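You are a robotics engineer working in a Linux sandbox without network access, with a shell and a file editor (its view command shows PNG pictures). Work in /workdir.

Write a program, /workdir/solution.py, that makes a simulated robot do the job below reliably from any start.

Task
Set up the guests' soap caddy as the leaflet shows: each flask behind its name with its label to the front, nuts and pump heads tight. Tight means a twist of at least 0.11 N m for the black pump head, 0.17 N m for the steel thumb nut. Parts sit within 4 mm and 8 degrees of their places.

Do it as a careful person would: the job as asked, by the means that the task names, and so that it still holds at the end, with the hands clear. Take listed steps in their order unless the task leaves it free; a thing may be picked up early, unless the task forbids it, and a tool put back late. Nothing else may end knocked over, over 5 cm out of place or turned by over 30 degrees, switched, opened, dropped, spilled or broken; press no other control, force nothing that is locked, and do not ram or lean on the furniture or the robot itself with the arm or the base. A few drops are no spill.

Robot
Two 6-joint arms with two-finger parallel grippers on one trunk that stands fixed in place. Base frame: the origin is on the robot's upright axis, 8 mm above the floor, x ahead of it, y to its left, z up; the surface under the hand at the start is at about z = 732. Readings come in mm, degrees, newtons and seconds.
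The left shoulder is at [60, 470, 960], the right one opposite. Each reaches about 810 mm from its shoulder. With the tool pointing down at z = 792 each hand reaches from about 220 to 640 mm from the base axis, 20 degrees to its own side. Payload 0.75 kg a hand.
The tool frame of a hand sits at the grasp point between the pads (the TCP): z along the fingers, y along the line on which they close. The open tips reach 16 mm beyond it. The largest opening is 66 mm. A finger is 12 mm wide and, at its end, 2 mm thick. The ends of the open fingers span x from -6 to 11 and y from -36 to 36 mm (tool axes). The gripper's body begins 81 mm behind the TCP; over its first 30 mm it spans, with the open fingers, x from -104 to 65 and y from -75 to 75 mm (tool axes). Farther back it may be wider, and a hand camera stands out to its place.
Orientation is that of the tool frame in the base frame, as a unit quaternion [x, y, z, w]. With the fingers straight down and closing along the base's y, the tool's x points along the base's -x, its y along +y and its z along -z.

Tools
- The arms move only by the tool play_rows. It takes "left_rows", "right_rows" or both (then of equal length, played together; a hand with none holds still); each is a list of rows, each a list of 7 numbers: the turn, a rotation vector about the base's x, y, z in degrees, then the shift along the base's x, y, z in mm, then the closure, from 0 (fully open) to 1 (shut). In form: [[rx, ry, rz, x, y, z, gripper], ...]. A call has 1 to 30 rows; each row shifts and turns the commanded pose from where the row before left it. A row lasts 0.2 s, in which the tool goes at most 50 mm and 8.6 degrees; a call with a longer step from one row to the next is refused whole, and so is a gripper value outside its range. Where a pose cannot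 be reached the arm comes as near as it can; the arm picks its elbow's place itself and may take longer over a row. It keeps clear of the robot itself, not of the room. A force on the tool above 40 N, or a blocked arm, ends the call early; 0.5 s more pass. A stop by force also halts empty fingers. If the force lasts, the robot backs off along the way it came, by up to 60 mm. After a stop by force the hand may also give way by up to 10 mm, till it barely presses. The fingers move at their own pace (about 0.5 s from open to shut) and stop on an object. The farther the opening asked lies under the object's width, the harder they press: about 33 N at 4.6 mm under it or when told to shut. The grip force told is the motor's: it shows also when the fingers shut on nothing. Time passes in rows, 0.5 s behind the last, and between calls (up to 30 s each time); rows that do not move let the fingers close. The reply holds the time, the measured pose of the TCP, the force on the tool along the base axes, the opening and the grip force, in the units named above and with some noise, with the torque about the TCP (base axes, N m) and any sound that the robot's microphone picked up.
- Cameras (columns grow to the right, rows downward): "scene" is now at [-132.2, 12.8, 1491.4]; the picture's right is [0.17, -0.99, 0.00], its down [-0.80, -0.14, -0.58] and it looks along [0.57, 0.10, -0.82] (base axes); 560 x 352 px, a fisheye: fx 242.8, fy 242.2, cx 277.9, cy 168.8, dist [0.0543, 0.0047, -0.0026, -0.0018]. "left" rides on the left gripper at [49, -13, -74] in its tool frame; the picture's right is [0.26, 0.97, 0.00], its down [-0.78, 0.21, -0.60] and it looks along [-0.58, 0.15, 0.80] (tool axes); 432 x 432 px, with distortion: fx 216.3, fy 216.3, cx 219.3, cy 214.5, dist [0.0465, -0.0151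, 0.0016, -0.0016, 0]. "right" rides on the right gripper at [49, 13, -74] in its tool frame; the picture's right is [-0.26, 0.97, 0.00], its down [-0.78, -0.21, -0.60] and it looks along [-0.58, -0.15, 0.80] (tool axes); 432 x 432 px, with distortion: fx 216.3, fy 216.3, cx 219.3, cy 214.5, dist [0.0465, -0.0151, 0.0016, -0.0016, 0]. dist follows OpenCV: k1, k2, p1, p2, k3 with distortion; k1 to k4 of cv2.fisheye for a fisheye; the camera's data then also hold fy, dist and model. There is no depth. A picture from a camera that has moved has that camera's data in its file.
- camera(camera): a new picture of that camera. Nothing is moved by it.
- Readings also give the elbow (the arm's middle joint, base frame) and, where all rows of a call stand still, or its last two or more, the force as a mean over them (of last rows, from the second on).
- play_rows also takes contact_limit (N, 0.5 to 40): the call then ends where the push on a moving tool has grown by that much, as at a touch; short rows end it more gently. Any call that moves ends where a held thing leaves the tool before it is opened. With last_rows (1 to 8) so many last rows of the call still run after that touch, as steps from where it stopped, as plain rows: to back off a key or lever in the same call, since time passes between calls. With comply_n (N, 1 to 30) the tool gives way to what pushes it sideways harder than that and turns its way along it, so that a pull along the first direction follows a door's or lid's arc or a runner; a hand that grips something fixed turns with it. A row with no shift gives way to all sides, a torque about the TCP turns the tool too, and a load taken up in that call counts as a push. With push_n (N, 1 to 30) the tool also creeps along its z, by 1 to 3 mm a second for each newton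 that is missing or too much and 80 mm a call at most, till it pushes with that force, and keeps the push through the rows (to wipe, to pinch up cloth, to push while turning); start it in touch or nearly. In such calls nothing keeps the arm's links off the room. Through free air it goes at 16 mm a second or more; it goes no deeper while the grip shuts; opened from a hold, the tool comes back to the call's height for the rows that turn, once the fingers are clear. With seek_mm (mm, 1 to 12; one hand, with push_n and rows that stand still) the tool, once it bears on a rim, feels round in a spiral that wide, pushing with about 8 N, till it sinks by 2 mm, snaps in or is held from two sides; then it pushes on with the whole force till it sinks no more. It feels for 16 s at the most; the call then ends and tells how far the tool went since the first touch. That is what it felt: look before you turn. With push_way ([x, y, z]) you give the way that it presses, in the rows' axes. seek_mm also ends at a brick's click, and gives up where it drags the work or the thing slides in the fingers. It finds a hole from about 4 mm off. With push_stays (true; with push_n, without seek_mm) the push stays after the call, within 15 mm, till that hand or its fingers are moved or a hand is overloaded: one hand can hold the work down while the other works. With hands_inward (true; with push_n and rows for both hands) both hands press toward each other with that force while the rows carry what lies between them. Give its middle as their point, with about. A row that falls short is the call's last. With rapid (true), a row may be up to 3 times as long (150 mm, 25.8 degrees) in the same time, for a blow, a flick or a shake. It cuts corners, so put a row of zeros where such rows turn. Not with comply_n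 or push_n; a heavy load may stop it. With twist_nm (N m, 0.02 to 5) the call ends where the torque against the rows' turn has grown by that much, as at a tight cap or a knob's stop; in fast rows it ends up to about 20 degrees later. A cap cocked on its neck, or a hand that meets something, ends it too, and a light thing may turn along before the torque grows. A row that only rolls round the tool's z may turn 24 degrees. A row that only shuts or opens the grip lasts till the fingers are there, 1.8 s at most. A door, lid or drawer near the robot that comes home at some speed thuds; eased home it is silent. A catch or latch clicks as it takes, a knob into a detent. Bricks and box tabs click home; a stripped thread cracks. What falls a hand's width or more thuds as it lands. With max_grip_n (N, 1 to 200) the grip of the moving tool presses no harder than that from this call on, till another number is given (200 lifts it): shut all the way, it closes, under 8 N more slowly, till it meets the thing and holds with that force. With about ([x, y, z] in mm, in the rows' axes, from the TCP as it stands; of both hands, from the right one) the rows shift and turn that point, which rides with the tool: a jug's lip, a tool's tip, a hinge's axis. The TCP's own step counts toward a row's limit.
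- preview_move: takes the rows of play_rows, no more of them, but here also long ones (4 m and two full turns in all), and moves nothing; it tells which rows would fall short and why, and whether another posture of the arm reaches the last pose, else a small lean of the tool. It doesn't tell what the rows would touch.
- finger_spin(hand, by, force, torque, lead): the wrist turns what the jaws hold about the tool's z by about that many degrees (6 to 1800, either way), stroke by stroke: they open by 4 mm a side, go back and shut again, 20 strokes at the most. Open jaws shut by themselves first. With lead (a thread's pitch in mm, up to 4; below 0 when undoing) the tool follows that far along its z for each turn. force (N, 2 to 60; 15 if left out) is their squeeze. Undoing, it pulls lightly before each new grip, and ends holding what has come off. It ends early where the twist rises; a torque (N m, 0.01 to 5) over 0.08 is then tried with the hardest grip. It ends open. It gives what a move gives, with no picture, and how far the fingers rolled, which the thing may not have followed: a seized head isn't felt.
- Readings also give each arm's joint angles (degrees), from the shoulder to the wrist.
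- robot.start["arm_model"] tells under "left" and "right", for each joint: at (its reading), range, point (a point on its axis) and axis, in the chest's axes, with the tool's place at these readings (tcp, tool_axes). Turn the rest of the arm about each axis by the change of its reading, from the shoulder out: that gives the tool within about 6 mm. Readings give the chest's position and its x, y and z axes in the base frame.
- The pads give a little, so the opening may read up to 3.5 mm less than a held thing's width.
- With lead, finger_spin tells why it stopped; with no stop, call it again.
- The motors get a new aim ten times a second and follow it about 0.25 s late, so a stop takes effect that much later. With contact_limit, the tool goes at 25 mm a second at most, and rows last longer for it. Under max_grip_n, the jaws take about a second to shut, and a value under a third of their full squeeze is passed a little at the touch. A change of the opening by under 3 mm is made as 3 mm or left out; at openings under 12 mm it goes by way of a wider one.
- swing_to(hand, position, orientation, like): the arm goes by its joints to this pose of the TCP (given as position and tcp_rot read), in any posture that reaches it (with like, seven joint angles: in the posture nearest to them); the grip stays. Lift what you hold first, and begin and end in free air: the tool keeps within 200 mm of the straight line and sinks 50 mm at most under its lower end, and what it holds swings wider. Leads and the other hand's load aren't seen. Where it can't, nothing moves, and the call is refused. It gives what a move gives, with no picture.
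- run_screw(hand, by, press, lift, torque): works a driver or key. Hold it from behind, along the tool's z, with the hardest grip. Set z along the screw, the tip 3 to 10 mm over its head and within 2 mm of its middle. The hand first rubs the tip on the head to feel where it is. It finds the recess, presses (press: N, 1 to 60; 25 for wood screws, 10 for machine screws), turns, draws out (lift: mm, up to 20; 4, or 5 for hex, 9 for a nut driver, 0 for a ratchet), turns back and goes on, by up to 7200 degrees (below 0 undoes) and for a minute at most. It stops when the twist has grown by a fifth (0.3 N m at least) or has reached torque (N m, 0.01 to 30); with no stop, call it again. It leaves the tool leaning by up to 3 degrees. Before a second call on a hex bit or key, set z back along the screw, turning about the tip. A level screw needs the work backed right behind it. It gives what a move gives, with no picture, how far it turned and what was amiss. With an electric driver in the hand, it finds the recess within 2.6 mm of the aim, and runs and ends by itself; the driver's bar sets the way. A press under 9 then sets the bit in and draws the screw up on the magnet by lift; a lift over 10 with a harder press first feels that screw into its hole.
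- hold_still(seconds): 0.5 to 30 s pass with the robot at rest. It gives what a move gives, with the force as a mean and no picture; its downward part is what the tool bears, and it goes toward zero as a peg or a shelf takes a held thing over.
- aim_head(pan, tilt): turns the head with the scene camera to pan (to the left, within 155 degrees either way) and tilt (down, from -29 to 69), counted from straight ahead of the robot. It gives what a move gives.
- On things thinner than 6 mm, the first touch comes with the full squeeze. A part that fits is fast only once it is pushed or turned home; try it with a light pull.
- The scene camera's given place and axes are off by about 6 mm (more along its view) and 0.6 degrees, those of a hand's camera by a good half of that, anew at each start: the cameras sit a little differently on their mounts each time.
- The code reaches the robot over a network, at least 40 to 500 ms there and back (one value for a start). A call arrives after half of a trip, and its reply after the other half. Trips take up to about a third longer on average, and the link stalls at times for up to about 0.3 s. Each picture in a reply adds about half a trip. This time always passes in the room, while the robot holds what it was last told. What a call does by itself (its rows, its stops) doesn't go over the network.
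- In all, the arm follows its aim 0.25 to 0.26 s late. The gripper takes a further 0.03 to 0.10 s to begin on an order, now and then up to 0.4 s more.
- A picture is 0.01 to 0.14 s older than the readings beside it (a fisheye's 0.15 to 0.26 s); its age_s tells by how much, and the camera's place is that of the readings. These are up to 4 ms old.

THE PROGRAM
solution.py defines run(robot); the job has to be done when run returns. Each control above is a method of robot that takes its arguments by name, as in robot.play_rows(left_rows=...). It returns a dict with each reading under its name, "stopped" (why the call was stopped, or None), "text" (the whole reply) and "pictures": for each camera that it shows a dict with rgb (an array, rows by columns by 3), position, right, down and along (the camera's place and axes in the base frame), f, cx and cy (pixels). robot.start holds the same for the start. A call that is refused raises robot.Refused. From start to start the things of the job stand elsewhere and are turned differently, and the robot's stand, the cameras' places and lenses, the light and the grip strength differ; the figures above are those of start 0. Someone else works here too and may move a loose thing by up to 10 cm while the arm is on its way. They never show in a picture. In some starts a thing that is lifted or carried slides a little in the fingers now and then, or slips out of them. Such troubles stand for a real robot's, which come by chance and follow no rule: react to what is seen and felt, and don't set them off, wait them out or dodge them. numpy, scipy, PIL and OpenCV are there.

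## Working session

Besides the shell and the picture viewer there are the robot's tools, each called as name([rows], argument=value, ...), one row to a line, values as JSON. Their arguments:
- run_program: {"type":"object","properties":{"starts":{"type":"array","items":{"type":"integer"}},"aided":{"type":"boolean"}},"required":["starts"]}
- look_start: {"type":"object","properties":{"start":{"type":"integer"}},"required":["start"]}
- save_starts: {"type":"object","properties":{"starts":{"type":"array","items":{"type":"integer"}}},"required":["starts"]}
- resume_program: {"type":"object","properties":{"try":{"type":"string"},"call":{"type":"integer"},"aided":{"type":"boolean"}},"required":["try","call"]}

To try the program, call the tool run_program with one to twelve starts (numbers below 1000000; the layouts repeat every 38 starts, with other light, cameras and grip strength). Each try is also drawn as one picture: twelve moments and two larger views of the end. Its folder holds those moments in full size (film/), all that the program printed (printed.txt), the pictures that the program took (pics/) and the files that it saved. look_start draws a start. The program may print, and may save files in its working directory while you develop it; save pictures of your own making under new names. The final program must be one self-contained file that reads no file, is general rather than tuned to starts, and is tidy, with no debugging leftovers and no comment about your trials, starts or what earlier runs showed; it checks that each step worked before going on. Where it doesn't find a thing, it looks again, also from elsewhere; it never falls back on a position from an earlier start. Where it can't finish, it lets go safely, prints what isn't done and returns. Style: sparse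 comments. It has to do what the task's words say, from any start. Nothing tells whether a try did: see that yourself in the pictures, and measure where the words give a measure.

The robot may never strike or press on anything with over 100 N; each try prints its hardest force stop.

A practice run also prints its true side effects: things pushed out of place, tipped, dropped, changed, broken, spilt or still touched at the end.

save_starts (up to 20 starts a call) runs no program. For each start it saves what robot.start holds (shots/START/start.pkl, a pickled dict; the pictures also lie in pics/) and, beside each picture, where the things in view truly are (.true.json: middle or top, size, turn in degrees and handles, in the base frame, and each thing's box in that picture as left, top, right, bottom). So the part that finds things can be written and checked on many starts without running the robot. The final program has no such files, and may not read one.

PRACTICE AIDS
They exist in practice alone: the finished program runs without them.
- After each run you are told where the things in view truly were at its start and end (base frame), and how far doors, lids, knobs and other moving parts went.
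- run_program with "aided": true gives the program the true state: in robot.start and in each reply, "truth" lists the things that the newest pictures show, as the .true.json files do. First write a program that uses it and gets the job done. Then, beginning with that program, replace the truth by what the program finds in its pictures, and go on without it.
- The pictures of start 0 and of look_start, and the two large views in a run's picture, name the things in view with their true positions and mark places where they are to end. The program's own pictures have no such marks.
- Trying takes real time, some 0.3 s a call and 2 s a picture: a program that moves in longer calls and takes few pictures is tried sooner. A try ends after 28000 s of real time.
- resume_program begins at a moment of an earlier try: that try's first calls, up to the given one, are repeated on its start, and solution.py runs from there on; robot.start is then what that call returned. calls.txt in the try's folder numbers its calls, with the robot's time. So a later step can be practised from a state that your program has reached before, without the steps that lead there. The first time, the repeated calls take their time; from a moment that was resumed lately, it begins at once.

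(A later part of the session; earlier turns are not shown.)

```bash
cd /workdir; cat src/50_arms.py; cat src/60_finder.py
```

```text
# ---------------------------------------------------------------- moving an arm

TOUCH = 9  # An upward force in N that the joints' friction does not reach.


class Setback(Exception):
    """A step did not work and has to be tried anew."""


def lead_for(hand, joints, way):
    """How far each joint's command has to lead it, against friction and weight, to move it this way."""
    frames = arm_frames(hand, joints)
    load = (frames[4][:2, 3] + frames[6][:2, 3]) / 2
    friction = vec(0.13, 0.47 + 0.00165 * norm(load - frames[0][:2, 3]), 0.3, 0.15, 0.22, 0.1)
    return friction * (np.sign(way) - vec(0, 1, 1, 0, 0, 0))


class Arm:
    def __init__(self, rig, hand):
        self.rig, self.world, self.hand = rig, rig.world, hand
        self.lead, self.closure = lead_for(hand, self.joints, 0), 0.0

    @property
    def tool(self):
        return self.world.pose(self.hand)

    @property
    def opening(self):
        return self.rig.readings[self.hand + "_grip_width"]

    @property
    def twist(self):
        return self.rig.readings[self.hand + "_torque"][2]

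    @property
    def pressure(self):
        return self.rig.readings[self.hand + "_wrist_force"][2]

    @property
    def joints(self):
        return joints_for(self.hand, self.world.reading[self.hand])

    def play(self, steps, **options):
        rows = [[*map(float, step), self.closure] for step in steps]
        for first in range(0, len(rows), 30):
            stopped = self.rig.call("play_rows", **{self.hand + "_rows": rows[first:first + 30]}, **options)
            if stopped:
                self.lead = np.zeros(6)
                return stopped
        return None

    def open_to(self, opening, **options):
        self.closure = float(np.clip(1 - opening / FULL_OPENING, 0, 1))
        self.play(np.zeros((3, 6)), **options)

    def drive(self, targets, pace=30.0, care=0.9, touching=False, **options):
        """Moves through joint angles, leading each joint by its friction. Tells why it stopped early."""
        joints, lead, steps = self.joints, self.lead, []

        def advance(start, change, stride):
            step = step_between(*[arm_frames(self.hand, k)[-1] for k in (start, start + change)])
            count = int(max(norm(step[3:]) / stride, norm(step[:3]) / min(8, stride / 2))) + 1
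            steps.extend([step / count] * count)

        for target in targets:
            if target[2] < min(JOINT_LOW[2] - 12, joints[2]):
                raise Setback(f"the {self.hand} hand cannot reach so far")
            change = wrap(target - joints)
            slack = (lead_for(self.hand, target, change) - lead) * care * (np.abs(change) > 0.02)
            early = slack * (np.abs(slack).max() > 0.45 and not touching)
            if early.any():
                advance(joints + lead, early, 35)
            advance(joints + lead + early, change + slack - early, pace)
            joints, lead = joints + change, lead + slack
        stopped = self.play(steps + [np.zeros(6)] * 2, **options)
        if not stopped:
            short = wrap(joints - self.joints)
            self.lead = lead + short
            if not touching:
                moved = ((change - short) * np.sign(change) > 0.05) & (np.abs(change) > 0.02)
                low, high, moving = (lead_for(self.hand, joints, way) for way in (-1, 1, change))
                self.lead = np.where(moved, moving, np.clip(self.lead, low, high))
        return stopped

    def follow(self, path, **options):
        return self.drive([self.world.joints_at(self.hand, tool) for tool in path], **options)

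    def miss(self, goal, point):
        """The turn that is missing to the goal, and the shift of a point in the tool's frame."""
        return np.r_[step_between(self.tool, goal)[:3], apply(goal, point) - apply(self.tool, point)]

    def trim(self, goal, point, sink=0.0, **options):
        """A fine move of a point toward the upright through its goal. The shoulder, which sticks most, only ever sinks."""
        weights, joints, step = vec(0.5, 0.5, 2, 3, 3, 0.1 + bool(sink)), self.joints, self.miss(goal, point)
        gain = np.linalg.solve(twists(apply(self.tool, point)), joint_twists(arm_frames(self.hand, joints)))
        solver = np.linalg.pinv(gain * vec(1, bool(sink), 0, 1, 1, 1) * weights[:, None], 1e-4) * weights
        return self.drive([joints + solver @ np.r_[0.85 * step[:5], -sink]], care=0.8, **options)

    def lower(self, goal, point, entry, until):
        """Sinks a point toward its goal in short steps, each aimed anew. Tells whether it got low enough."""
        heights, waits = [-self.miss(goal, point)[5]], 0
        while len(heights) < 25 and heights[-1] > until:
            steps = 3 if heights[-1] < entry + 4 else 7
            if self.pressure > TOUCH or len(heights) > steps and heights[-1 - steps] - heights[-1] < 2:
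                self.lead[1] += 0.3 * (1 if self.pressure > TOUCH else steps)
                break
            aiming = waits < 3 and entry + 1.5 < heights[-1] < entry + 7 and norm(self.miss(goal, point)[2:5]) > 0.9
            stopped = self.trim(goal, point, 0 if aiming else 2.7)
            if stopped:
                raise Setback(stopped)
            if aiming:
                heights, waits = [], waits + 1
            heights.append(-self.miss(goal, point)[5])
            self.rig.tried("step", self.miss(goal, point))
        return heights[-1] <= until

    def seat(self, goal, point):
        """Takes a point that is past the entry down to the bottom."""
        for _ in range(5):
            height = -self.miss(goal, point)[5]
            if height > 6:
                self.follow([raised(goal, max(height - 8, 3))], pace=6, care=0.7)
        self.follow([raised(goal, -2)], pace=6, care=0.7, touching=True)

    def relax(self):
        """Stops pressing."""
        joints = self.joints
        lead = np.clip(self.lead, lead_for(self.hand, joints, -1), lead_for(self.hand, joints, 1))
        lead = (lead + lead_for(self.hand, joints, 0)) / 2
        step, self.lead = step_between(*[arm_frames(self.hand, joints + k)[-1] for k in (self.lead, lead)]), lead
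        self.play([step / 3] * 3)

    def settle(self, goal, point, within, tries=4):
        """Brings a point of the tool's frame over its place at the goal."""
        for _ in range(tries):
            miss = self.miss(goal, point)
            if norm(miss[3:]) > 3 or norm(miss[:2]) > 1.2:
                stopped = self.follow([goal], care=0.85)
            elif norm(miss[2:5]) > within:
                stopped = self.trim(goal, point)
            else:
                return
            if stopped:
                raise Setback(stopped)
            if self.pressure > TOUCH:
                goal = raised(goal, max(2 - self.miss(goal, point)[5], 0))
                self.follow([goal], care=0.85)


GOOD_FIT = 0.38


def support(match):
    return (match.score - GOOD_FIT) * match.length ** 0.5


def fits(name, match):
    """Whether a match shows the thing; None if it is out of view. A nut's lower edges fade into its shadow."""
    return bool(match.score > GOOD_FIT - 0.08 * (name in NUTS)) if match.length > 20 else None


def play_of(name):
    """A nut is too light to swing between the pads, and too small for a picture to tell its tilt."""
    return np.repeat([0.3 if name in NUTS else 1, 1], 3)


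def park_pose(hand):
    return shift(270, 410 * SIDE[hand], 1090) @ DOWNWARD


def other(hand):
    return HANDS[hand == "left"]


class Rig:
    """The robot, its latest readings and what is known of the world."""

    def __init__(self, robot):
        self.robot, self.world, self.readings, self.mounts = robot, World(), {}, dict(CAMERA_MOUNT)
        self.note(robot.start)
        self.arms = {hand: Arm(self, hand) for hand in HANDS}

    def note(self, readings):
        self.readings = readings
        for hand in HANDS:
            turned = Rotation.from_quat(readings[hand + "_tcp_rot"]).as_rotvec(degrees=True)
            self.world.read(hand, shift(readings[hand + "_position"]) @ turn(turned))

    def call(self, control, **arguments):
        self.note(getattr(self.robot, control)(**arguments))
        return self.readings["stopped"]

    def snap(self, camera):
        return Picture(camera, self.robot.camera(camera=camera)["pictures"][camera], self.readings)

    def load(self, hand):
        return next(iter(self.world.children(hand)), None)

    def travel(self, hand, goal):
        world, arm, partner, load = self.world, self.arms[hand], self.arms[other(hand)], self.load(hand)
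        if norm(step_between(arm.tool, goal)) < 12:
            return
        room = Room(world, [load], [arm_points(partner.hand, partner.tool, partner.opening)])
        bulk = Bulk(arm.opening, apply(world.local[load], CORNERS[load]) if load else None)
        way = route(world, room, bulk, hand, goal)
        if way is None:
            raise Setback(f"no clear way for the {hand} hand")
        stopped = arm.drive(way, pace=25 if load else 35)
        if stopped:
            raise Setback(stopped)

    def park(self, *hands):
        for hand in hands:
            if norm(step_between(self.arms[hand].tool, park_pose(hand))) > 40:
                self.travel(hand, park_pose(hand))

    def vantages(self, hand, points, subject=None):
        """Poses of a free hand from which its camera sees the points, with costs and directions of view."""
        world, partner, middle = self.world, self.arms[other(hand)], np.mean(points, axis=0)
        room = Room(world, more=[arm_points(partner.hand, raised(partner.tool, k), FULL_OPENING) for k in (0, -50)])
        bulk, bodies = bulk_for(FULL_OPENING), self.bodies(hand, subject)[bool(subject):]
        for turned, lean, distance in itertools.product(range(-120, 121, 20), (0, 20, 35, 50, 62), (130, 170, 220, 280, 360)):
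            bearing = heading(middle - SHOULDER[hand]) + turned
            tool = shift(middle) @ spin(bearing) @ turn(0, -lean, 0) @ DOWNWARD @ shift(0.2 * distance - 32, 0, -distance)
            cost = world.strain(hand, tool)
            if cost < 1.5 and room.gaps(bulk, tool).min() > 30 and abs(backed(tool, HAND_LENGTH)[1, 3]) < 640:
                eye = apply(tool, CAMERA_MOUNT[hand][:3, 3])
                hidden = cast(bodies, eye, unit(points - eye))[0] < norm(points - eye, axis=1) - 10
                cost += 4 * hidden.mean() + distance / 120 + abs(lean - 45) / 50 + (turned / 90) ** 2
                yield cost, hand, tool, unit(middle - eye)

    def bodies(self, camera, *first):
        names = sorted(self.world.things(), key=lambda name: name not in first)
        bodies = [(SHAPES[name], self.world.pose(name)) for name in names] + [(PLATFORM, np.eye(4))]
        for hand, arm in self.arms.items():
            if hand != camera:
                frames = arm_frames(hand, joints_for(hand, arm.tool))
                bodies += finger_bodies(arm.tool, arm.opening) + [(HAND, arm.tool), (LINK, frames[1]), (LINK, frames[2])]
        return bodies

    def picture(self, camera):
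        picture = self.snap(camera)
        if camera in HANDS:
            self.align(picture)
            picture.cover(finger_bodies(self.world.pose(camera), self.arms[camera].opening), 3)
        else:
            self.world.place("scene camera", picture.pose, (0.6, 0.6, 0.6, 5, 5, 8))
        return picture

    def align(self, picture):
        if picture.camera in HANDS:
            self.world.read(picture.camera, picture.given_pose @ inverse(self.mounts[picture.camera]))
        picture.pose = self.world.pose(picture.camera + " camera")

    def recalled(self, pictures):
        """Goes through earlier pictures, with the arms in the filter put where they were for each."""
        latest = self.readings
        for picture in pictures:
            self.note(picture.readings)
            self.align(picture)
            yield picture
        self.note(latest)

    def gauge_camera(self, hand):
        """Finds a hand camera's place on its mount from the fingers in its picture."""
        world, name = self.world, hand + " camera"
        picture = self.snap(hand)
        self.mounts[hand] = world.local[name] = inverse(world.reading[hand]) @ picture.given_pose
        picture.pose, tool = world.pose(name), world.pose(hand)
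        match = Match(picture, finger_bodies(tool, self.arms[hand].opening), tool, world.doubt(hand, name, tool), 2)
        if match.score > 0.3:
            world.correct(world.relative_gain(hand, name, tool), match.information, match.evidence)
        return match.score > 0.3

    def match(self, picture, name, *borne):
        camera, pose = picture.camera + " camera", self.world.pose(name)
        picture.pose, doubt = self.world.pose(camera), self.world.doubt(name, camera, pose)
        return Match(picture, self.bodies(picture.camera, name, *borne), pose, doubt, 1 + len(borne))

    def accept(self, picture, name, match, weight=1):
        camera = picture.camera + " camera"
        gain = self.world.relative_gain(name, camera, self.world.pose(name))
        self.world.correct(gain, weight * match.information, weight * match.evidence)
        picture.pose = self.world.pose(camera)

    def match_leniently(self, picture, name, *borne):
        """Allows for a slip or a nudge if that makes a thing fit much better."""
        world, match = self.world, self.match(picture, name, *borne)
        if match.length > 20 and match.score < 0.6 and world.parent[name] in ("table", "rest", *HANDS):
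            covariance = world.covariance.copy()
            slip = (2, 7, 1, 2, 0.3, 1.5) if name in ("dish", "plate") else vec(2, 9, 2, 5, 0.3, 6) * play_of(name)
            world.loosen(name, slip if world.parent[name] in HANDS else (0, 0, 4, 7, 7, 0))
            second = self.match(picture, name, *borne)
            if second.score > max(match.score + 0.15, 0.45) and second.length > 0.7 * match.length:
                return second
            world.covariance = covariance
        return match

    def fit(self, picture, name, lenient=True):
        """Corrects a thing's pose by the picture."""
        match = (self.match_leniently if lenient else self.match)(picture, name)
        if fits(name, match):
            self.accept(picture, name, match)
            if name in FLASKS:
                self.world.note_label(name, label_signs(picture, self.bodies(picture.camera, name), name))
        return match

    def look(self, camera, names):
        """Takes a picture, finds the caddy as a whole, since any touch may drag it, and then fits each thing."""
        picture, matches = self.picture(camera), {}
        if "caddy" in self.world.local:
            whole = matches["whole"] = self.match_leniently(picture, *self.world.family("caddy"))
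            if fits("caddy", whole):
                self.accept(picture, "caddy", whole, 0.05)
        return picture, matches | {name: self.fit(picture, name, lenient=name != "caddy") for name in names}
# ---------------------------------------------------------------- finding the things

BORNE_OUT = 0.09


# Where a hand takes its pictures of the table: x, y toward its own side, yaw outward and lean.
TOUR = [(430, 400, -70, 0), (380, 170, -20, 0), (280, 110, -10, -8), (380, 130, 55, 0)]
SEARCH_ORDER = ("caddy", *FLASKS, "plate", "dish", "leaflet", "stand", *PUMPS, *NUTS)


def attitudes(name):
    """Groups of ways in which a thing may rest over the table, the likelier first."""
    if name in PUMPS:
        return [LYING["pump"]]
    if name in FLASKS:
        return [[np.eye(4)], LYING["flask"][:1]]
    return [[np.eye(4)] + [shift(0, 0, REST_TOP)] * (name == "plate")]


def perches(name):
    """The holes and seats in which a part may sit."""
    seats = [(task.holder, task.local) for step in STEPS for task in step if name in task.parts]
    return [("stand", shift(x, 0, STAND_TOP)) for x in SLOTS if name in PUMPS] + seats


class Finder(Rig):
    def __init__(self, robot):
        super().__init__(robot)
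        self.handled = set()

    def views(self, pictures, tint):
        return [(picture, depth_map(picture, self.bodies(picture.camera), tint)) for picture in self.recalled(pictures)]

    def weigh(self, pictures, name):
        """Fits a thing to earlier pictures, the most telling first, and tells how strongly they bear it out."""
        matches = [self.match(picture, name) for picture in self.recalled(pictures)]
        order = ranked((-support(match), picture) for match, picture in zip(matches, pictures) if match.length > 20)
        if order and order[0][0] < 0:
            matches = [self.fit(picture, name, lenient=False) for picture in self.recalled(k for _, k in order)]
        return sum(map(support, matches)) / (sum(match.length ** 0.5 for match in matches) + 8)

    def choose(self, pictures, name, holder, guesses, doubt):
        """Settles on the pose that the pictures bear out best, if they bear one out."""
        world = self.world
        world.forget(name)
        before = world.state()

        def trial(local):
            world.place(name, local, np.zeros(6), holder)
            world.loosen(name, doubt)
            result = (self.weigh(pictures, name), world.local[name], world.state())
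            self.tried(name, result[0])
            world.restore(before)
            return result

        results = sorted(map(trial, guesses), key=lambda result: -result[0])
        results += [trial(local) for score, local, _ in results[:2] if score > max(results[0][0] - 0.05, 0)]
        score, _, state = max(results, key=lambda result: result[0], default=(0, None, None))
        # Any two long edges, such as those of the empty recess, look somewhat like the dish.
        found = score > BORNE_OUT * (2 if name == "dish" and holder not in HANDS else 1)
        if found:
            world.restore(state)
        return found

    def search(self, pictures, name):
        world = self.world
        world.forget(name)
        for holder, local in perches(name):
            guesses = [local @ spin(yaw) for yaw in range(0, 360, 60 if name in PUMPS else 360)]
            doubt = (1, 1, 20 if name in PUMPS else 2, 1.5, 1.5, 0.5 if holder == "stand" else 3)
            if (holder in world.local and (holder == "stand" or name in self.handled)
                    and vacant(world, world.pose(holder) @ local) and self.choose(pictures, name, holder, guesses, doubt)):
                return True
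        # The hands' cameras are known well enough for a search only after they have seen something.
        views = self.views(pictures if world.things() else pictures[:1], tint_of(name))
        for group in attitudes(name):
            table, lying = world.pose("table"), tilt_of(group[0]) > 5
            doubt = (6, 6, 10, 5, 5, 4) if lying else (0, 0, 10 if name in FLASKS else 3, 5, 5, 0.1)
            found = [(score, local) for attitude in group
                     for score, local in likely_poses(views, table[2, 3], world.table_edge, name, attitude, 5)
                     if vacant(world, table @ local, "rest")]
            guesses = [local for score, local in found if score > (0.4 if lying else 0.7) * max(k for k, _ in found)]
            if self.choose(pictures, name, "table", guesses, doubt if world.things() else (0, 0, 4, 25, 15, 0.1)):
                if name in PUMPS:
                    self.choose(pictures, name, "table", [world.local[name] @ spin(k) for k in range(0, 360, 45)], doubt)
                if name == "plate" and "rest" not in world.local and world.local[name][2, 3] > REST_TOP / 2:
                    world.place("rest", shift(0, 0, -REST_TOP), (0.1, 0.1, 1, 2, 2, 0.1), name)
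                    world.attach("rest", "table")
                return name in world.local
        return False

    def tour(self, offset):
        """Pictures of the whole table."""
        self.park(*HANDS)
        pictures = [self.picture("scene")]
        for hand, side in SIDE.items():
            if not self.load(hand):
                self.arms[hand].open_to(FULL_OPENING)
            for x, y, yaw, lean in TOUR:
                view = shift(x - offset, (y + offset) * side, 1070) @ spin((yaw - offset / 2) * side) @ turn(0, -lean, 0)
                self.travel(hand, self.world.within_reach(hand, view @ DOWNWARD))
                pictures.append(self.picture(hand))
            self.park(hand)
            pictures.append(self.picture(hand))
        return pictures

    def take_stock(self, pictures, trusted=()):
        """Checks the known things against the pictures and searches them for the others."""
        world = self.world
        for name in SEARCH_ORDER:
            if name in world.local and name not in trusted:
                world.loosen(name, (0, 0, 2, 3, 3, 0))
                before = world.state()
                if self.weigh(pictures, name) < (0 if world.children(name) else BORNE_OUT):
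                    world.restore(before)
                    world.forget(name)
        for name in SEARCH_ORDER:
            if name in ("caddy", "plate") and not self.handled:
                world.table_edge = table_edge(self.views(pictures, "bare"), world.pose("table")[2, 3])
            if name not in world.local:
                self.search(pictures, name)

    def close_ups(self, points, count, subject=None):
        """Pictures of the points from several sides."""
        self.park(*HANDS)
        options, pictures = [view for hand in HANDS for view in self.vantages(hand, points, subject)], []
        while options and len(pictures) < count:
            _, hand, tool, way = ranked(options)[0]
            self.park(other(hand))
            self.arms[hand].open_to(FULL_OPENING)
            self.travel(hand, tool)
            pictures.append(self.look(hand, [name for name in ("caddy", "stand") if name in self.world.local])[0])
            options = [view for view in options if view[3] @ way < 0.82]
        return pictures

    def find_nozzle(self, picture, pump):
        """Corrects a pump's yaw if its nozzle is plainly elsewhere. Tells whether it was."""
        solids, others, doubt = SHAPES[pump], self.bodies(picture.camera, pump)[1:], vec(0.2, 0.2, 6, 0.5, 0.5, 0.5)
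        poses = [self.world.pose(pump) @ spin(yaw) for yaw in range(0, 360, 20)]
        matches = (Match(picture, [(solids[3:5], k), (solids[:3], k)] + others, k, np.diag(doubt ** 2)) for k in poses)
        if support(next(matches)) > -0.3 or support(best := max(matches, key=support)) < 1.8:
            return False
        self.world.local[pump] = self.world.local[pump] @ spin(yaw_of(inverse(poses[0]) @ best.pose))
        return True

    def find_label(self, flask):
        """Looks at a flask from the side until only one of its faces can have the label."""
        for _ in range(3):
            signs, options = self.world.labels.get(flask, np.zeros(4)), []
            faces = np.nonzero(signs > signs[0] - 0.6)[0]
            for face, hand in itertools.product(faces, HANDS) if len(faces) > 1 else ():
                pose = self.world.pose(flask) @ spin(90 * face)
                views = self.vantages(hand, apply(pose, box(11, (-23,), (55, 72, 90))), flask)
                options += [view for view in views if view[3] @ pose[:3, 1] > 0.33]
            if not options:
                return len(faces) == 1
            _, hand, tool, _ = ranked(options)[0]
            self.park(other(hand))
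            self.travel(hand, tool)
            self.look(hand, ["caddy", flask])
        return False
```

```bash
cd /workdir; cat src/70_skills.py; cat src/80_job.py
```

```text
# ---------------------------------------------------------------- handling the parts

class Worker(Finder):
    def __init__(self, robot):
        super().__init__(robot)
        self.grips, self.turned, self.shunned = {}, {}, []

    def held(self, name):
        """The grip in which a part is held now, if any."""
        hand = self.world.parent.get(name)
        return self.grips[hand]._replace(tool=inverse(self.world.local[name])) if hand in HANDS else None

    def has_hold(self, hand):
        width = self.grips[hand].handling.width
        return max(width / 2, width - 4) < self.arms[hand].opening < width + 4

    def watch(self, hand, name, points):
        """Brings a free hand's camera to where it sees most of the points. Tells whether it could."""
        views = ranked(self.vantages(hand, points, name))
        if views:
            self.arms[hand].open_to(FULL_OPENING)
            self.travel(hand, views[0][2])
        return bool(views)

    def see(self, camera, name, *others):
        """Takes a picture and fits the thing. Tells whether it is where it was thought; None if it is out of view."""
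        world, before = self.world, self.world.local[name]
        marks = [k for k in dict.fromkeys(("plate" if self.turned else "caddy", "stand", *others)) if k in world.local]
        picture, matches = self.look(camera, [k for k in marks if k != name] + [name])
        if others and (matches["whole"].score - 0.25) * matches["whole"].length < -20:
            raise Setback("the caddy is not where it was")
        if name in FLASKS and norm(step_between(before, world.local[name])[:3]) > 60:
            raise Setback(f"the label of the {name} is on another side")
        if name in PUMPS and world.parent[name] in FLASKS and self.find_nozzle(picture, name):
            raise Setback(f"the nozzle of the {name} has swung round")
        return fits(name, matches[name])

    def close_on(self, name, grip):
        arm = self.arms[grip.hand]
        arm.settle(self.world.pose(name) @ grip.tool, PAD, within=1, tries=5)
        self.grips[grip.hand] = grip
        if norm(arm.miss(self.world.pose(name) @ grip.tool, PAD)[3:]) > 8:
            raise Setback(f"the hand does not get to the {name}")
        arm.open_to(0)
        if not self.has_hold(grip.hand):
            raise Setback(f"the grip missed the {name}")

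    def grasp(self, name, grip, stages=(APPROACH - 10, 20, 0)):
        """Closes in on a part along the fingers, with a look before each stage."""
        world, arm = self.world, self.arms[grip.hand]
        arm.open_to(grip.handling.opening)
        self.travel(grip.hand, backed(world.pose(name) @ grip.tool, APPROACH))
        for distance in stages:
            world.loosen(name, (0, 0, 0.5, 1, 1, 0))
            if not self.see(grip.hand, name):
                raise Setback(f"the {name} is not where it was")
            arm.settle(backed(world.pose(name) @ grip.tool, distance), PAD, within=2, tries=3)
        if distance:
            arm.follow([backed(world.pose(name) @ grip.tool, distance * k / 3) for k in (2, 1, 0)], pace=10)
        self.close_on(name, grip)

    def withdraw(self, hand):
        """Opens the jaws and draws them back along the fingers, or upward where there is more room."""
        arm, opening, room = self.arms[hand], self.grips[hand].handling.opening, Room(self.world)
        arm.open_to(opening)
        ways = [[self.world.within_reach(hand, away(arm.tool, APPROACH * k / 4), FULL_SPAN) for k in (1, 2, 3, 4)]
                for away in (backed, raised)]
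        along, upward = (sum(room.crowding(bulk_for(opening), tool) for tool in way) for way in ways)
        if stopped := arm.follow(ways[int(upward + 1 < along)], pace=15):
            raise Setback(stopped)

    def take(self, name, hand, local):
        self.world.place(name, local, np.zeros(6), hand)
        self.world.loosen(name, vec(1.5, 2, 1.5, 1, 0.3, 1.5) * play_of(name))

    def pick(self, name, grip, aside):
        world, arm, holder = self.world, self.arms[grip.hand], self.world.parent[name]
        self.grasp(name, grip)
        self.handled.add(name)
        miss = apply(inverse(arm.tool) @ world.pose(name) @ grip.tool, PAD) - PAD
        self.take(name, grip.hand, shift(miss * vec(1, 0, 1)) @ inverse(grip.tool))
        start, lift = arm.tool, lift_from(holder, name)
        if holder in FLASKS or name in NUTS and holder == "caddy":
            self.swing(name, grip.hand, -3, -9, touching=True, pace=3)
        if aside[2, 3]:
            arm.follow([shift(aside[:3, 3] * (k, k, 1)) @ start for k in np.linspace(0, 1, 6)], pace=6)
        stopped = arm.follow([raised(aside @ start, lift * k / 6) for k in range(1, 7)], pace=12)
        if stopped or not self.see(grip.hand, name):
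            raise Setback(f"the {name} did not come along")

    def carrying(self, name, holder, local, height=0.0):
        """The tool pose that has a held part at a height over a place, and the part's foot in the tool's frame."""
        grip = self.world.local[name]
        return raised(self.world.pose(holder) @ local @ inverse(grip), height), grip[:3, 3]

    def check_load(self, name, cameras, around=()):
        self.world.loosen(name, vec(0.2, 0.7, 0.2, 0.4, 0.05, 0.6) * play_of(name))
        seen = [self.see(camera, name, *around) for camera in cameras]
        if not self.has_hold(cameras[0]) or False in seen and True not in seen:
            raise Setback(f"the {name} is not in the hand as it was")

    def hover(self, name, holder, local, heights, cameras, around=()):
        """Brings a held part down over a place in stages, with looks in between."""
        arm = self.arms[cameras[0]]
        self.check_load(name, cameras, around)
        for height in heights:
            above = -arm.miss(*self.carrying(name, holder, local))[5]
            if above > height + 30:
                arm.follow([self.carrying(name, holder, local, k)[0] for k in np.linspace(above, height, 7)[1:]], pace=15)
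            arm.settle(*self.carrying(name, holder, local, np.clip(above, height - 5, height)), within=1.5)
            self.check_load(name, cameras, around)

    def put(self, name, hand, holder, local):
        world, arm, cameras = self.world, self.arms[hand], [hand]
        dipped = name == "dish" and holder == "caddy"
        start = local @ tipped(world.pose(holder) @ local, self.held(name), 0) if dipped else local
        self.travel(hand, self.carrying(name, holder, start, lift_from(holder, name))[0])
        if holder in ("table", "rest"):
            self.hover(name, holder, local, [14], cameras)
            arm.lower(*self.carrying(name, holder, local), entry=0, until=-4)
            self.trace("lowered", name, holder, local)
            if -arm.miss(*self.carrying(name, holder, local))[5] > 8:
                raise Setback(f"something is under the {name}")
            return
        lift, entry = HANDLING[kind(name)][3:5]
        rim = apply(world.pose(holder) @ local, CORNERS[name][::2] * vec(0.7, 0.7, 0))
        if name not in PUMPS and self.watch(other(hand), name, np.r_[rim + UP * (entry + 4), rim + UP * (lift + 9)]):
            cameras.append(other(hand))
        around = [k for k in world.children("caddy") if k != "dish"] + ["caddy"]
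        (self.nest if dipped else self.insert)(name, holder, local, cameras, around)

    def nest(self, name, holder, local, cameras, around):
        """Dips one corner of the dish into its recess and slides it home against the rim."""
        arm, seat = self.arms[cameras[0]], self.world.pose(holder) @ local
        start, *way = (local @ tipped(seat, self.held(name), offset) for offset in (-4.5, 0, 3.5))
        self.hover(name, holder, start, [20, 15], cameras, around)
        arm.lower(*self.carrying(name, holder, start), entry=6, until=-5)
        self.trace("lowered", name, holder, local)
        height = -arm.miss(*self.carrying(name, holder, start))[5]
        for aim in way:
            arm.follow([self.carrying(name, holder, aim, height - 1)[0]], pace=6, touching=True)
            self.trace("down", name, holder, local)

    def insert(self, name, holder, local, cameras, around):
        """Lowers a part into a seat. Where it catches, it is lifted and tried again a little to one side."""
        world, arm = self.world, self.arms[cameras[0]]
        lift, entry, inside = HANDLING[kind(name)][3:]
        self.hover(name, holder, local, [lift - 8, 30, entry + 9] if name in PUMPS else [entry + 13, entry + 9], cameras, around)
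        for k in range(10):
            aside = apply(spin(137.5 * k), (np.sqrt(k) * (2 if name in FLASKS else 1.1), 0, 0))
            aim = shift(aside) @ local @ spin(0.4 * wrap(k, 3))
            entered = arm.lower(*self.carrying(name, holder, aim), entry, inside)
            self.trace("lowered", name, holder, local)
            world.loosen("caddy", (0, 0, 0.4, 1, 1, 0))
            if entered:
                arm.seat(*self.carrying(name, holder, aim))
                self.check_load(name, cameras, around)
                self.trace("down", name, holder, local)
                if np.all(np.abs(step_between(local, world.pose(name, holder))[3:]) < (9, 9, 5)):
                    return
            arm.follow([self.carrying(name, holder, aim, entry + 13)[0]], pace=6)
            self.check_load(name, cameras, around)
        raise Setback(f"the {name} does not go into its place")

    def leave_on(self, holder, name):
        self.world.attach(name, holder)
        self.world.loosen(name, (1, 1, 1.5, 1.5, 1.5, 1.5))
        if holder != "table":
            self.world.loosen(holder, vec(0, 0, 0.3, 0.7, 0.7, 0) * (3 if name == "dish" else 1))

    def let_go(self, name, holder):
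        hand = self.world.parent[name]
        self.arms[hand].relax()
        self.leave_on(holder, name)
        self.withdraw(hand)

    def bring(self, name, seats):
        """Sets a part into one of its seats, changing grips on the way if need be, and keeps hold of it."""
        for _ in range(4):
            planner = Planner(self.world, name, self.held(name), self.shunned)
            move = planner.best(seats)
            if not move.grip:
                raise Setback(f"no grip takes the {name} to its place")
            self.planned(name, move)
            self.shunned.append(move.grip[:3])
            self.park(other(move.grip.hand))
            if not self.held(name):
                self.pick(name, move.grip, planner.direct(planner.exits, [(0, move.grip)]).aside)
            self.put(name, move.grip.hand, move.holder, move.local)
            self.shunned.pop()
            if move.final:
                return
            self.let_go(name, move.holder)
            self.see(move.grip.hand, name)
        raise Setback(f"the {name} does not get to its place")

    def swing(self, name, hand, angle, sink=0.0, **options):
        """Turns a hand clockwise about a part's axis. Gives how far it went and why it stopped."""
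        arm, axis = self.arms[hand], self.world.pose(name)[:3, 3]
        start = arm.tool
        path = [shift(axis - UP * sink * share) @ spin(-angle * share) @ shift(-axis) @ start
                for share in np.linspace(0, 1, int(abs(angle) / 7.6) + 2)[1:]]
        path = itertools.takewhile(lambda tool: self.world.joints_at(hand, tool)[2] > JOINT_LOW[2] - 8, path)
        stopped = arm.follow(list(path) or [start], **options)
        return wrap(yaw_of(start @ inverse(arm.tool)) - angle / 2) + angle / 2, stopped

    def stroke(self, name, task, hand, angle, firmly=False):
        """Turns a gripped part along its thread. Tells whether it was felt to resist."""
        world, arm, thread = self.world, self.arms[hand], THREADS[kind(name)]
        turned, stopped = self.swing(name, hand, angle, thread.pitch * angle / 360, touching=True,
                                     pace=5 if firmly else 30, twist_nm=thread.firm if firmly else thread.snug)
        twist = arm.twist
        if firmly and name in NUTS and not stopped:
            # The pads slip on a snug nut; a quick roll of the wrist draws it up further than a slow one.
            stopped = arm.play([np.r_[23 * world.reading[hand][:3, 2], 0, 0, 0]], rapid=True)
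            turned, twist = turned + 23, (twist + arm.twist) / 2
        self.turned[task.title] += turned
        self.stroked(name, task, hand, angle, firmly, turned, stopped, twist)
        sunk = thread.pitch * min(self.turned[task.title], thread.angle) / 360
        yaw = yaw_of(world.local[name]) - turned * (name in PUMPS) * (0.5 if firmly else 1)
        doubt = (0.2, 0.2, 0.1 if name in NUTS else 7 if stopped or firmly else 3, 0.5, 0.5, 0.4)
        world.place(name, task.local @ shift(0, 0, -sunk) @ spin(yaw), doubt, task.holder)
        if name in PUMPS:
            world.loosen(task.holder, (0.1, 0.1, 0.5, 0.3, 0.3, 0))
        world.loosen("caddy", (0, 0, 0.2, 0.5, 0.5, 0))
        if stopped and "torque" not in stopped:
            raise Setback(stopped)
        return bool(stopped) or (twist > 0.105 and name in NUTS if firmly else twist > 0.17 + 0.04 * (name in PUMPS))

    def screw(self, name, task, grip=None):
        """Runs a part down its thread and tightens it. It may be in a grip already."""
        thread, resists, proofs = THREADS[kind(name)], False, 0
        if grip:
            self.stroke(name, task, grip.hand, max(best_stroke(self.world, name, [(0, grip)], 100)[1], 25))
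        for count in range(70):
            left = thread.angle - self.turned[task.title]
            firmly = resists or left < 10
            grip, angle = self.grip_anew(name, grip, 40 if firmly else left, look=firmly or count % 2 == 0)
            resists = self.stroke(name, task, grip.hand, min(angle, 14) if firmly else angle, firmly)
            proofs = proofs + 1 if firmly and resists else max(proofs - 1, 0)
            if proofs == (4 if name in NUTS else 2):
                return self.withdraw(grip.hand)
            if left < (-100 if name in NUTS else -35) and not proofs:
                self.turned[task.title] = thread.angle - 60
        raise Setback(f"the {name} does not get tight")

    def grip_anew(self, name, before, wanted, look):
        """Takes the best grip for the next stroke, a little higher than for carrying. Gives it and how far it can turn."""
        options = [(cost + 0.7 * bool(before and before.hand != grip.hand), grip._replace(tool=raised(grip.tool, 1.5)))
                   for cost, grip in ways_to_hold(name) if 0 <= grip.lean < 55]
        grip, angle = best_stroke(self.world, name, options, wanted)
        if angle < 10:
            raise Setback(f"no grip turns the {name}")
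        if name in NUTS and before and before[:3] == grip[:3]:
            self.turn_back(name, grip, look)
        else:
            if before:
                self.withdraw(before.hand)
            self.park(other(grip.hand))
            self.grasp(name, grip, [APPROACH])
        return grip, angle

    def turn_back(self, name, grip, look):
        """Opens the jaws and takes them round a nut to where their stroke starts."""
        world, arm = self.world, self.arms[grip.hand]
        arm.open_to(grip.handling.opening)
        rolled = arm.joints[5] - world.joints_at(grip.hand, world.pose(name) @ grip.tool)[5]
        gone = wrap(yaw_of(world.pose(name) @ grip.tool @ inverse(arm.tool)) - rolled) + rolled
        arm.follow([world.pose(name) @ spin(-k) @ grip.tool for k in np.linspace(gone, 0, int(abs(gone) / 7.6) + 2)[1:]])
        if look and self.see(grip.hand, "plate", name) is False:
            raise Setback("the plate is not where it was")
        self.close_on(name, grip)
# ---------------------------------------------------------------- the job

ATTEMPTS = 6


class Job(Worker):
    def __init__(self, robot):
        super().__init__(robot)
        self.done, self.setbacks = {}, Counter()
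        self.surveys, self.surveyed, self.unsure = 0, False, True

    def begin(self):
        for hand, arm in self.arms.items():
            arm.follow([raised(arm.tool, max(1060 - arm.tool[2, 3], 0))])
            arm.drive(np.linspace(arm.joints, joints_for(hand, park_pose(hand)), 12)[1:])
        self.call("aim_head", pan=0, tilt=50)
        for hand in HANDS:
            self.gauge_camera(hand)

    def survey(self):
        pictures = self.tour((0, 40, -30)[self.surveys % 3])
        self.surveys += 1
        self.take_stock(pictures, [*self.done.values(), *map(self.load, HANDS)])

    def miss(self, name, task):
        """How far a part is from its seat: tilt, yaw, sideways and upward."""
        pose = inverse(task.local) @ self.world.pose(name, task.holder)
        yaw = 0 if name in NUTS else min(abs(wrap(yaw_of(pose) - k)) for k in task.yaws)
        return vec(tilt_of(pose), yaw, norm(pose[:2, 3]), pose[2, 3])

    def part_for(self, task):
        """The part in the hand or on this seat, else one that stands near, else one that lies."""
        world = self.world
        begun = [k for step in STEPS for k in step if k.title in self.turned and k.title != task.title]
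        names = [name for name in task.parts if name not in self.done.values() and not any(self.is_on(name, k) for k in begun)]
        known = [name for name in names if name in world.local and task.holder in world.local]
        name = min(known, default=names[0], key=lambda k: (
            not self.held(k), self.miss(k, task)[0] > 45, self.miss(k, task)[2]))
        if name in PUMPS and not self.held(name) and (not known or tilt_of(world.pose(name)) > 45):
            if known or "stand" in world.local:
                points = (apply(world.pose(name), CORNERS[name]) if known
                          else apply(world.pose("stand"), box(SLOTS, (-45, 0, 45), (25,))))
                self.search(self.close_ups(points, 4, name if known else None), name)
        if name not in world.local or task.holder not in world.local:
            raise Setback(f"the {kind(name)} or its place is not to be seen")
        return name

    def is_on(self, name, task):
        return self.world.parent.get(name) == task.holder and self.miss(name, task)[2] < 10

    def perform(self, task):
        name, grip = self.part_for(task), None
        if name in FLASKS and not self.held(name):
            self.find_label(name)
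        if not (self.is_on(name, task) and (task.title in self.turned or np.all(self.miss(name, task) < (4, 7, 3.5, 3)))):
            self.turned.pop(task.title, None)
            self.bring(name, seats_of(task))
            grip = self.held(name)
            if kind(name) not in THREADS:
                self.let_go(name, task.holder)
        if kind(name) in THREADS:
            if grip:
                self.park(other(grip.hand))
            self.leave_on(task.holder, name)
            self.turned.setdefault(task.title, 0)
            self.screw(name, task, grip)
        self.inspect(name, task)
        self.done[task.title] = name

    def inspect(self, name, task):
        world, thread = self.world, THREADS.get(kind(name))
        sunk = thread.pitch * thread.angle / 360 if thread else 0
        yaw = yaw_of(world.pose(name, task.holder))
        seat = task.local @ shift(0, 0, -sunk) @ spin(yaw if thread else 90 * round(yaw / 90))
        world.place(name, seat, (0.4, 0.4, 2, 0.5, 0.5, 1.5) if thread else (1, 0.8, 2, 1.5, 1.5, 1.5), task.holder)
        if not any([self.see(hand, name) for hand in HANDS]):
            pictures = self.close_ups(apply(world.pose(name), CORNERS[name][1::2]), 2, name)
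            if not pictures or self.weigh(pictures, name) <= 0:
                raise Setback(f"the {name} is not in its place")
        if name in FLASKS:
            self.find_label(name)
        self.trace("left", name, task.holder, task.local)
        if np.any(self.miss(name, task) > (5, 180 if thread else 7, 3.5, 3 - sunk)):
            raise Setback(f"the {name} does not sit right")
        play = 1.2 if name in FLASKS else 0.5
        world.pin(name, task.holder, seat, (0.4, 0.4, FREE, play, play, 0.5))

    def regain(self, hand):
        """After a setback: takes a hand clear, with its part if it still has one that is not stuck."""
        world, arm, name = self.world, self.arms[hand], self.load(hand)
        arm.relax()
        if name and self.has_hold(hand):
            height = apply(world.pose(name, "table"), CORNERS[name])[:, 2].min()
            rise = np.clip(190 - height, 0, lift_from(None, name))
            if not arm.follow([world.within_reach(hand, raised(arm.tool, rise * k / 4), FULL_SPAN) for k in (1, 2, 3, 4)], pace=12):
                if self.find_in_hand(name, hand):
                    return
                self.set_down(name)
        if name:
            world.forget(name)
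        if hand in self.grips and (name or Room(world).gaps(bulk_for(FULL_OPENING), arm.tool).min() < 25):
            self.withdraw(hand)

    def find_in_hand(self, name, hand):
        """Finds out how far a part has swung between the pads. Tells whether it could."""
        world, pictures = self.world, [self.picture(hand)]
        if self.watch(other(hand), name, apply(world.pose(name), CORNERS[name])):
            pictures.append(self.picture(other(hand)))
        kept = world.state()
        swings = (0,) if name in NUTS else (0, -12, 12, -25, 25, -45, 45, -70, 70)
        guesses = [shift(PAD) @ turn(0, swing, 0) @ shift(-PAD) @ world.local[name] for swing in swings]
        found = self.choose(pictures, name, hand, guesses, vec(1.5, 5, 1.5, 4, 0.3, 4) * play_of(name))
        if found:
            world.labels.update(kept["labels"])
        else:
            world.restore(kept)
        return found

    def set_down(self, name):
        planner = Planner(self.world, name, self.held(name))
        places = some(planner.stops(), 200) + some(planner.free_spots(LYING["pump"] * (name in PUMPS)), 200)
        move = planner.direct(places, planner.first)
        if not move.grip:
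            raise Setback(f"no place to set the {name} down")
        self.put(name, move.grip.hand, move.holder, move.local)
        self.let_go(name, move.holder)

    def recover(self):
        """Takes stock anew, unless a part is still in hand and there was a survey last time."""
        for hand in HANDS:
            self.regain(hand)
        loads = [self.load(hand) for hand in HANDS if self.load(hand)]
        self.surveyed = not (loads and self.surveyed)
        if self.surveyed:
            for name in set(loads).difference(PUMPS):
                self.set_down(name)
            self.survey()

    def work(self):
        for step in STEPS:
            while waiting := [task for task in step if task.title not in self.done]:
                if all(self.setbacks[task.title] >= ATTEMPTS for task in waiting):
                    return
                self.attempt(waiting)

    def attempt(self, tasks):
        task = min(tasks, key=lambda task: self.setbacks[task.title])
        try:
            if self.unsure:
                self.recover()
                self.unsure = False
            task = min((task for task in tasks if self.setbacks[task.title] < ATTEMPTS), key=self.precedence)
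            self.perform(task)
            self.finished(task)
        except (Setback, self.robot.Refused) as setback:
            print(f"Setback at the {task.title}: {setback}")
            self.setbacks[task.title] += 1
            self.unsure = True

    def precedence(self, task):
        """A part in the hand comes first. Seats are filled from the side that is far from the loose parts."""
        world = self.world
        loose = [world.pose(name)[:3, 3] for name in world.things()
                 if kind(name) == kind(task.parts[0]) and name not in self.done.values()]
        far = norm((world.pose(task.holder) @ task.local)[:3, 3] - np.mean(loose, axis=0)) if loose and task.holder in world.local else 0
        return not any(map(self.held, task.parts)), self.setbacks[task.title] // 2, -far

    def lay_down(self, name):
        """Lowers a part on the spot until something bears it."""
        self.arms[self.world.parent[name]].play([vec(0, 0, 0, 0, 0, -12)] * 30, contact_limit=TOUCH + 3)
        self.let_go(name, "table")

    def finish(self):
        """Leaves both hands empty and clear of the work."""
        for release, hand in itertools.product((self.set_down, self.set_down, self.lay_down), HANDS):
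            try:
                if release == self.set_down:
                    self.regain(hand)
                if self.load(hand):
                    release(self.load(hand))
                self.park(hand)
            except (Setback, self.robot.Refused) as setback:
                print(setback)
        undone = [task.title for step in STEPS for task in step if task.title not in self.done]
        print("Not done: " + ", ".join(undone) if undone else "The caddy is set up.")


def run(robot):
    job = Job(robot)
    try:
        job.begin()
        job.work()
    finally:
        job.finish()
```

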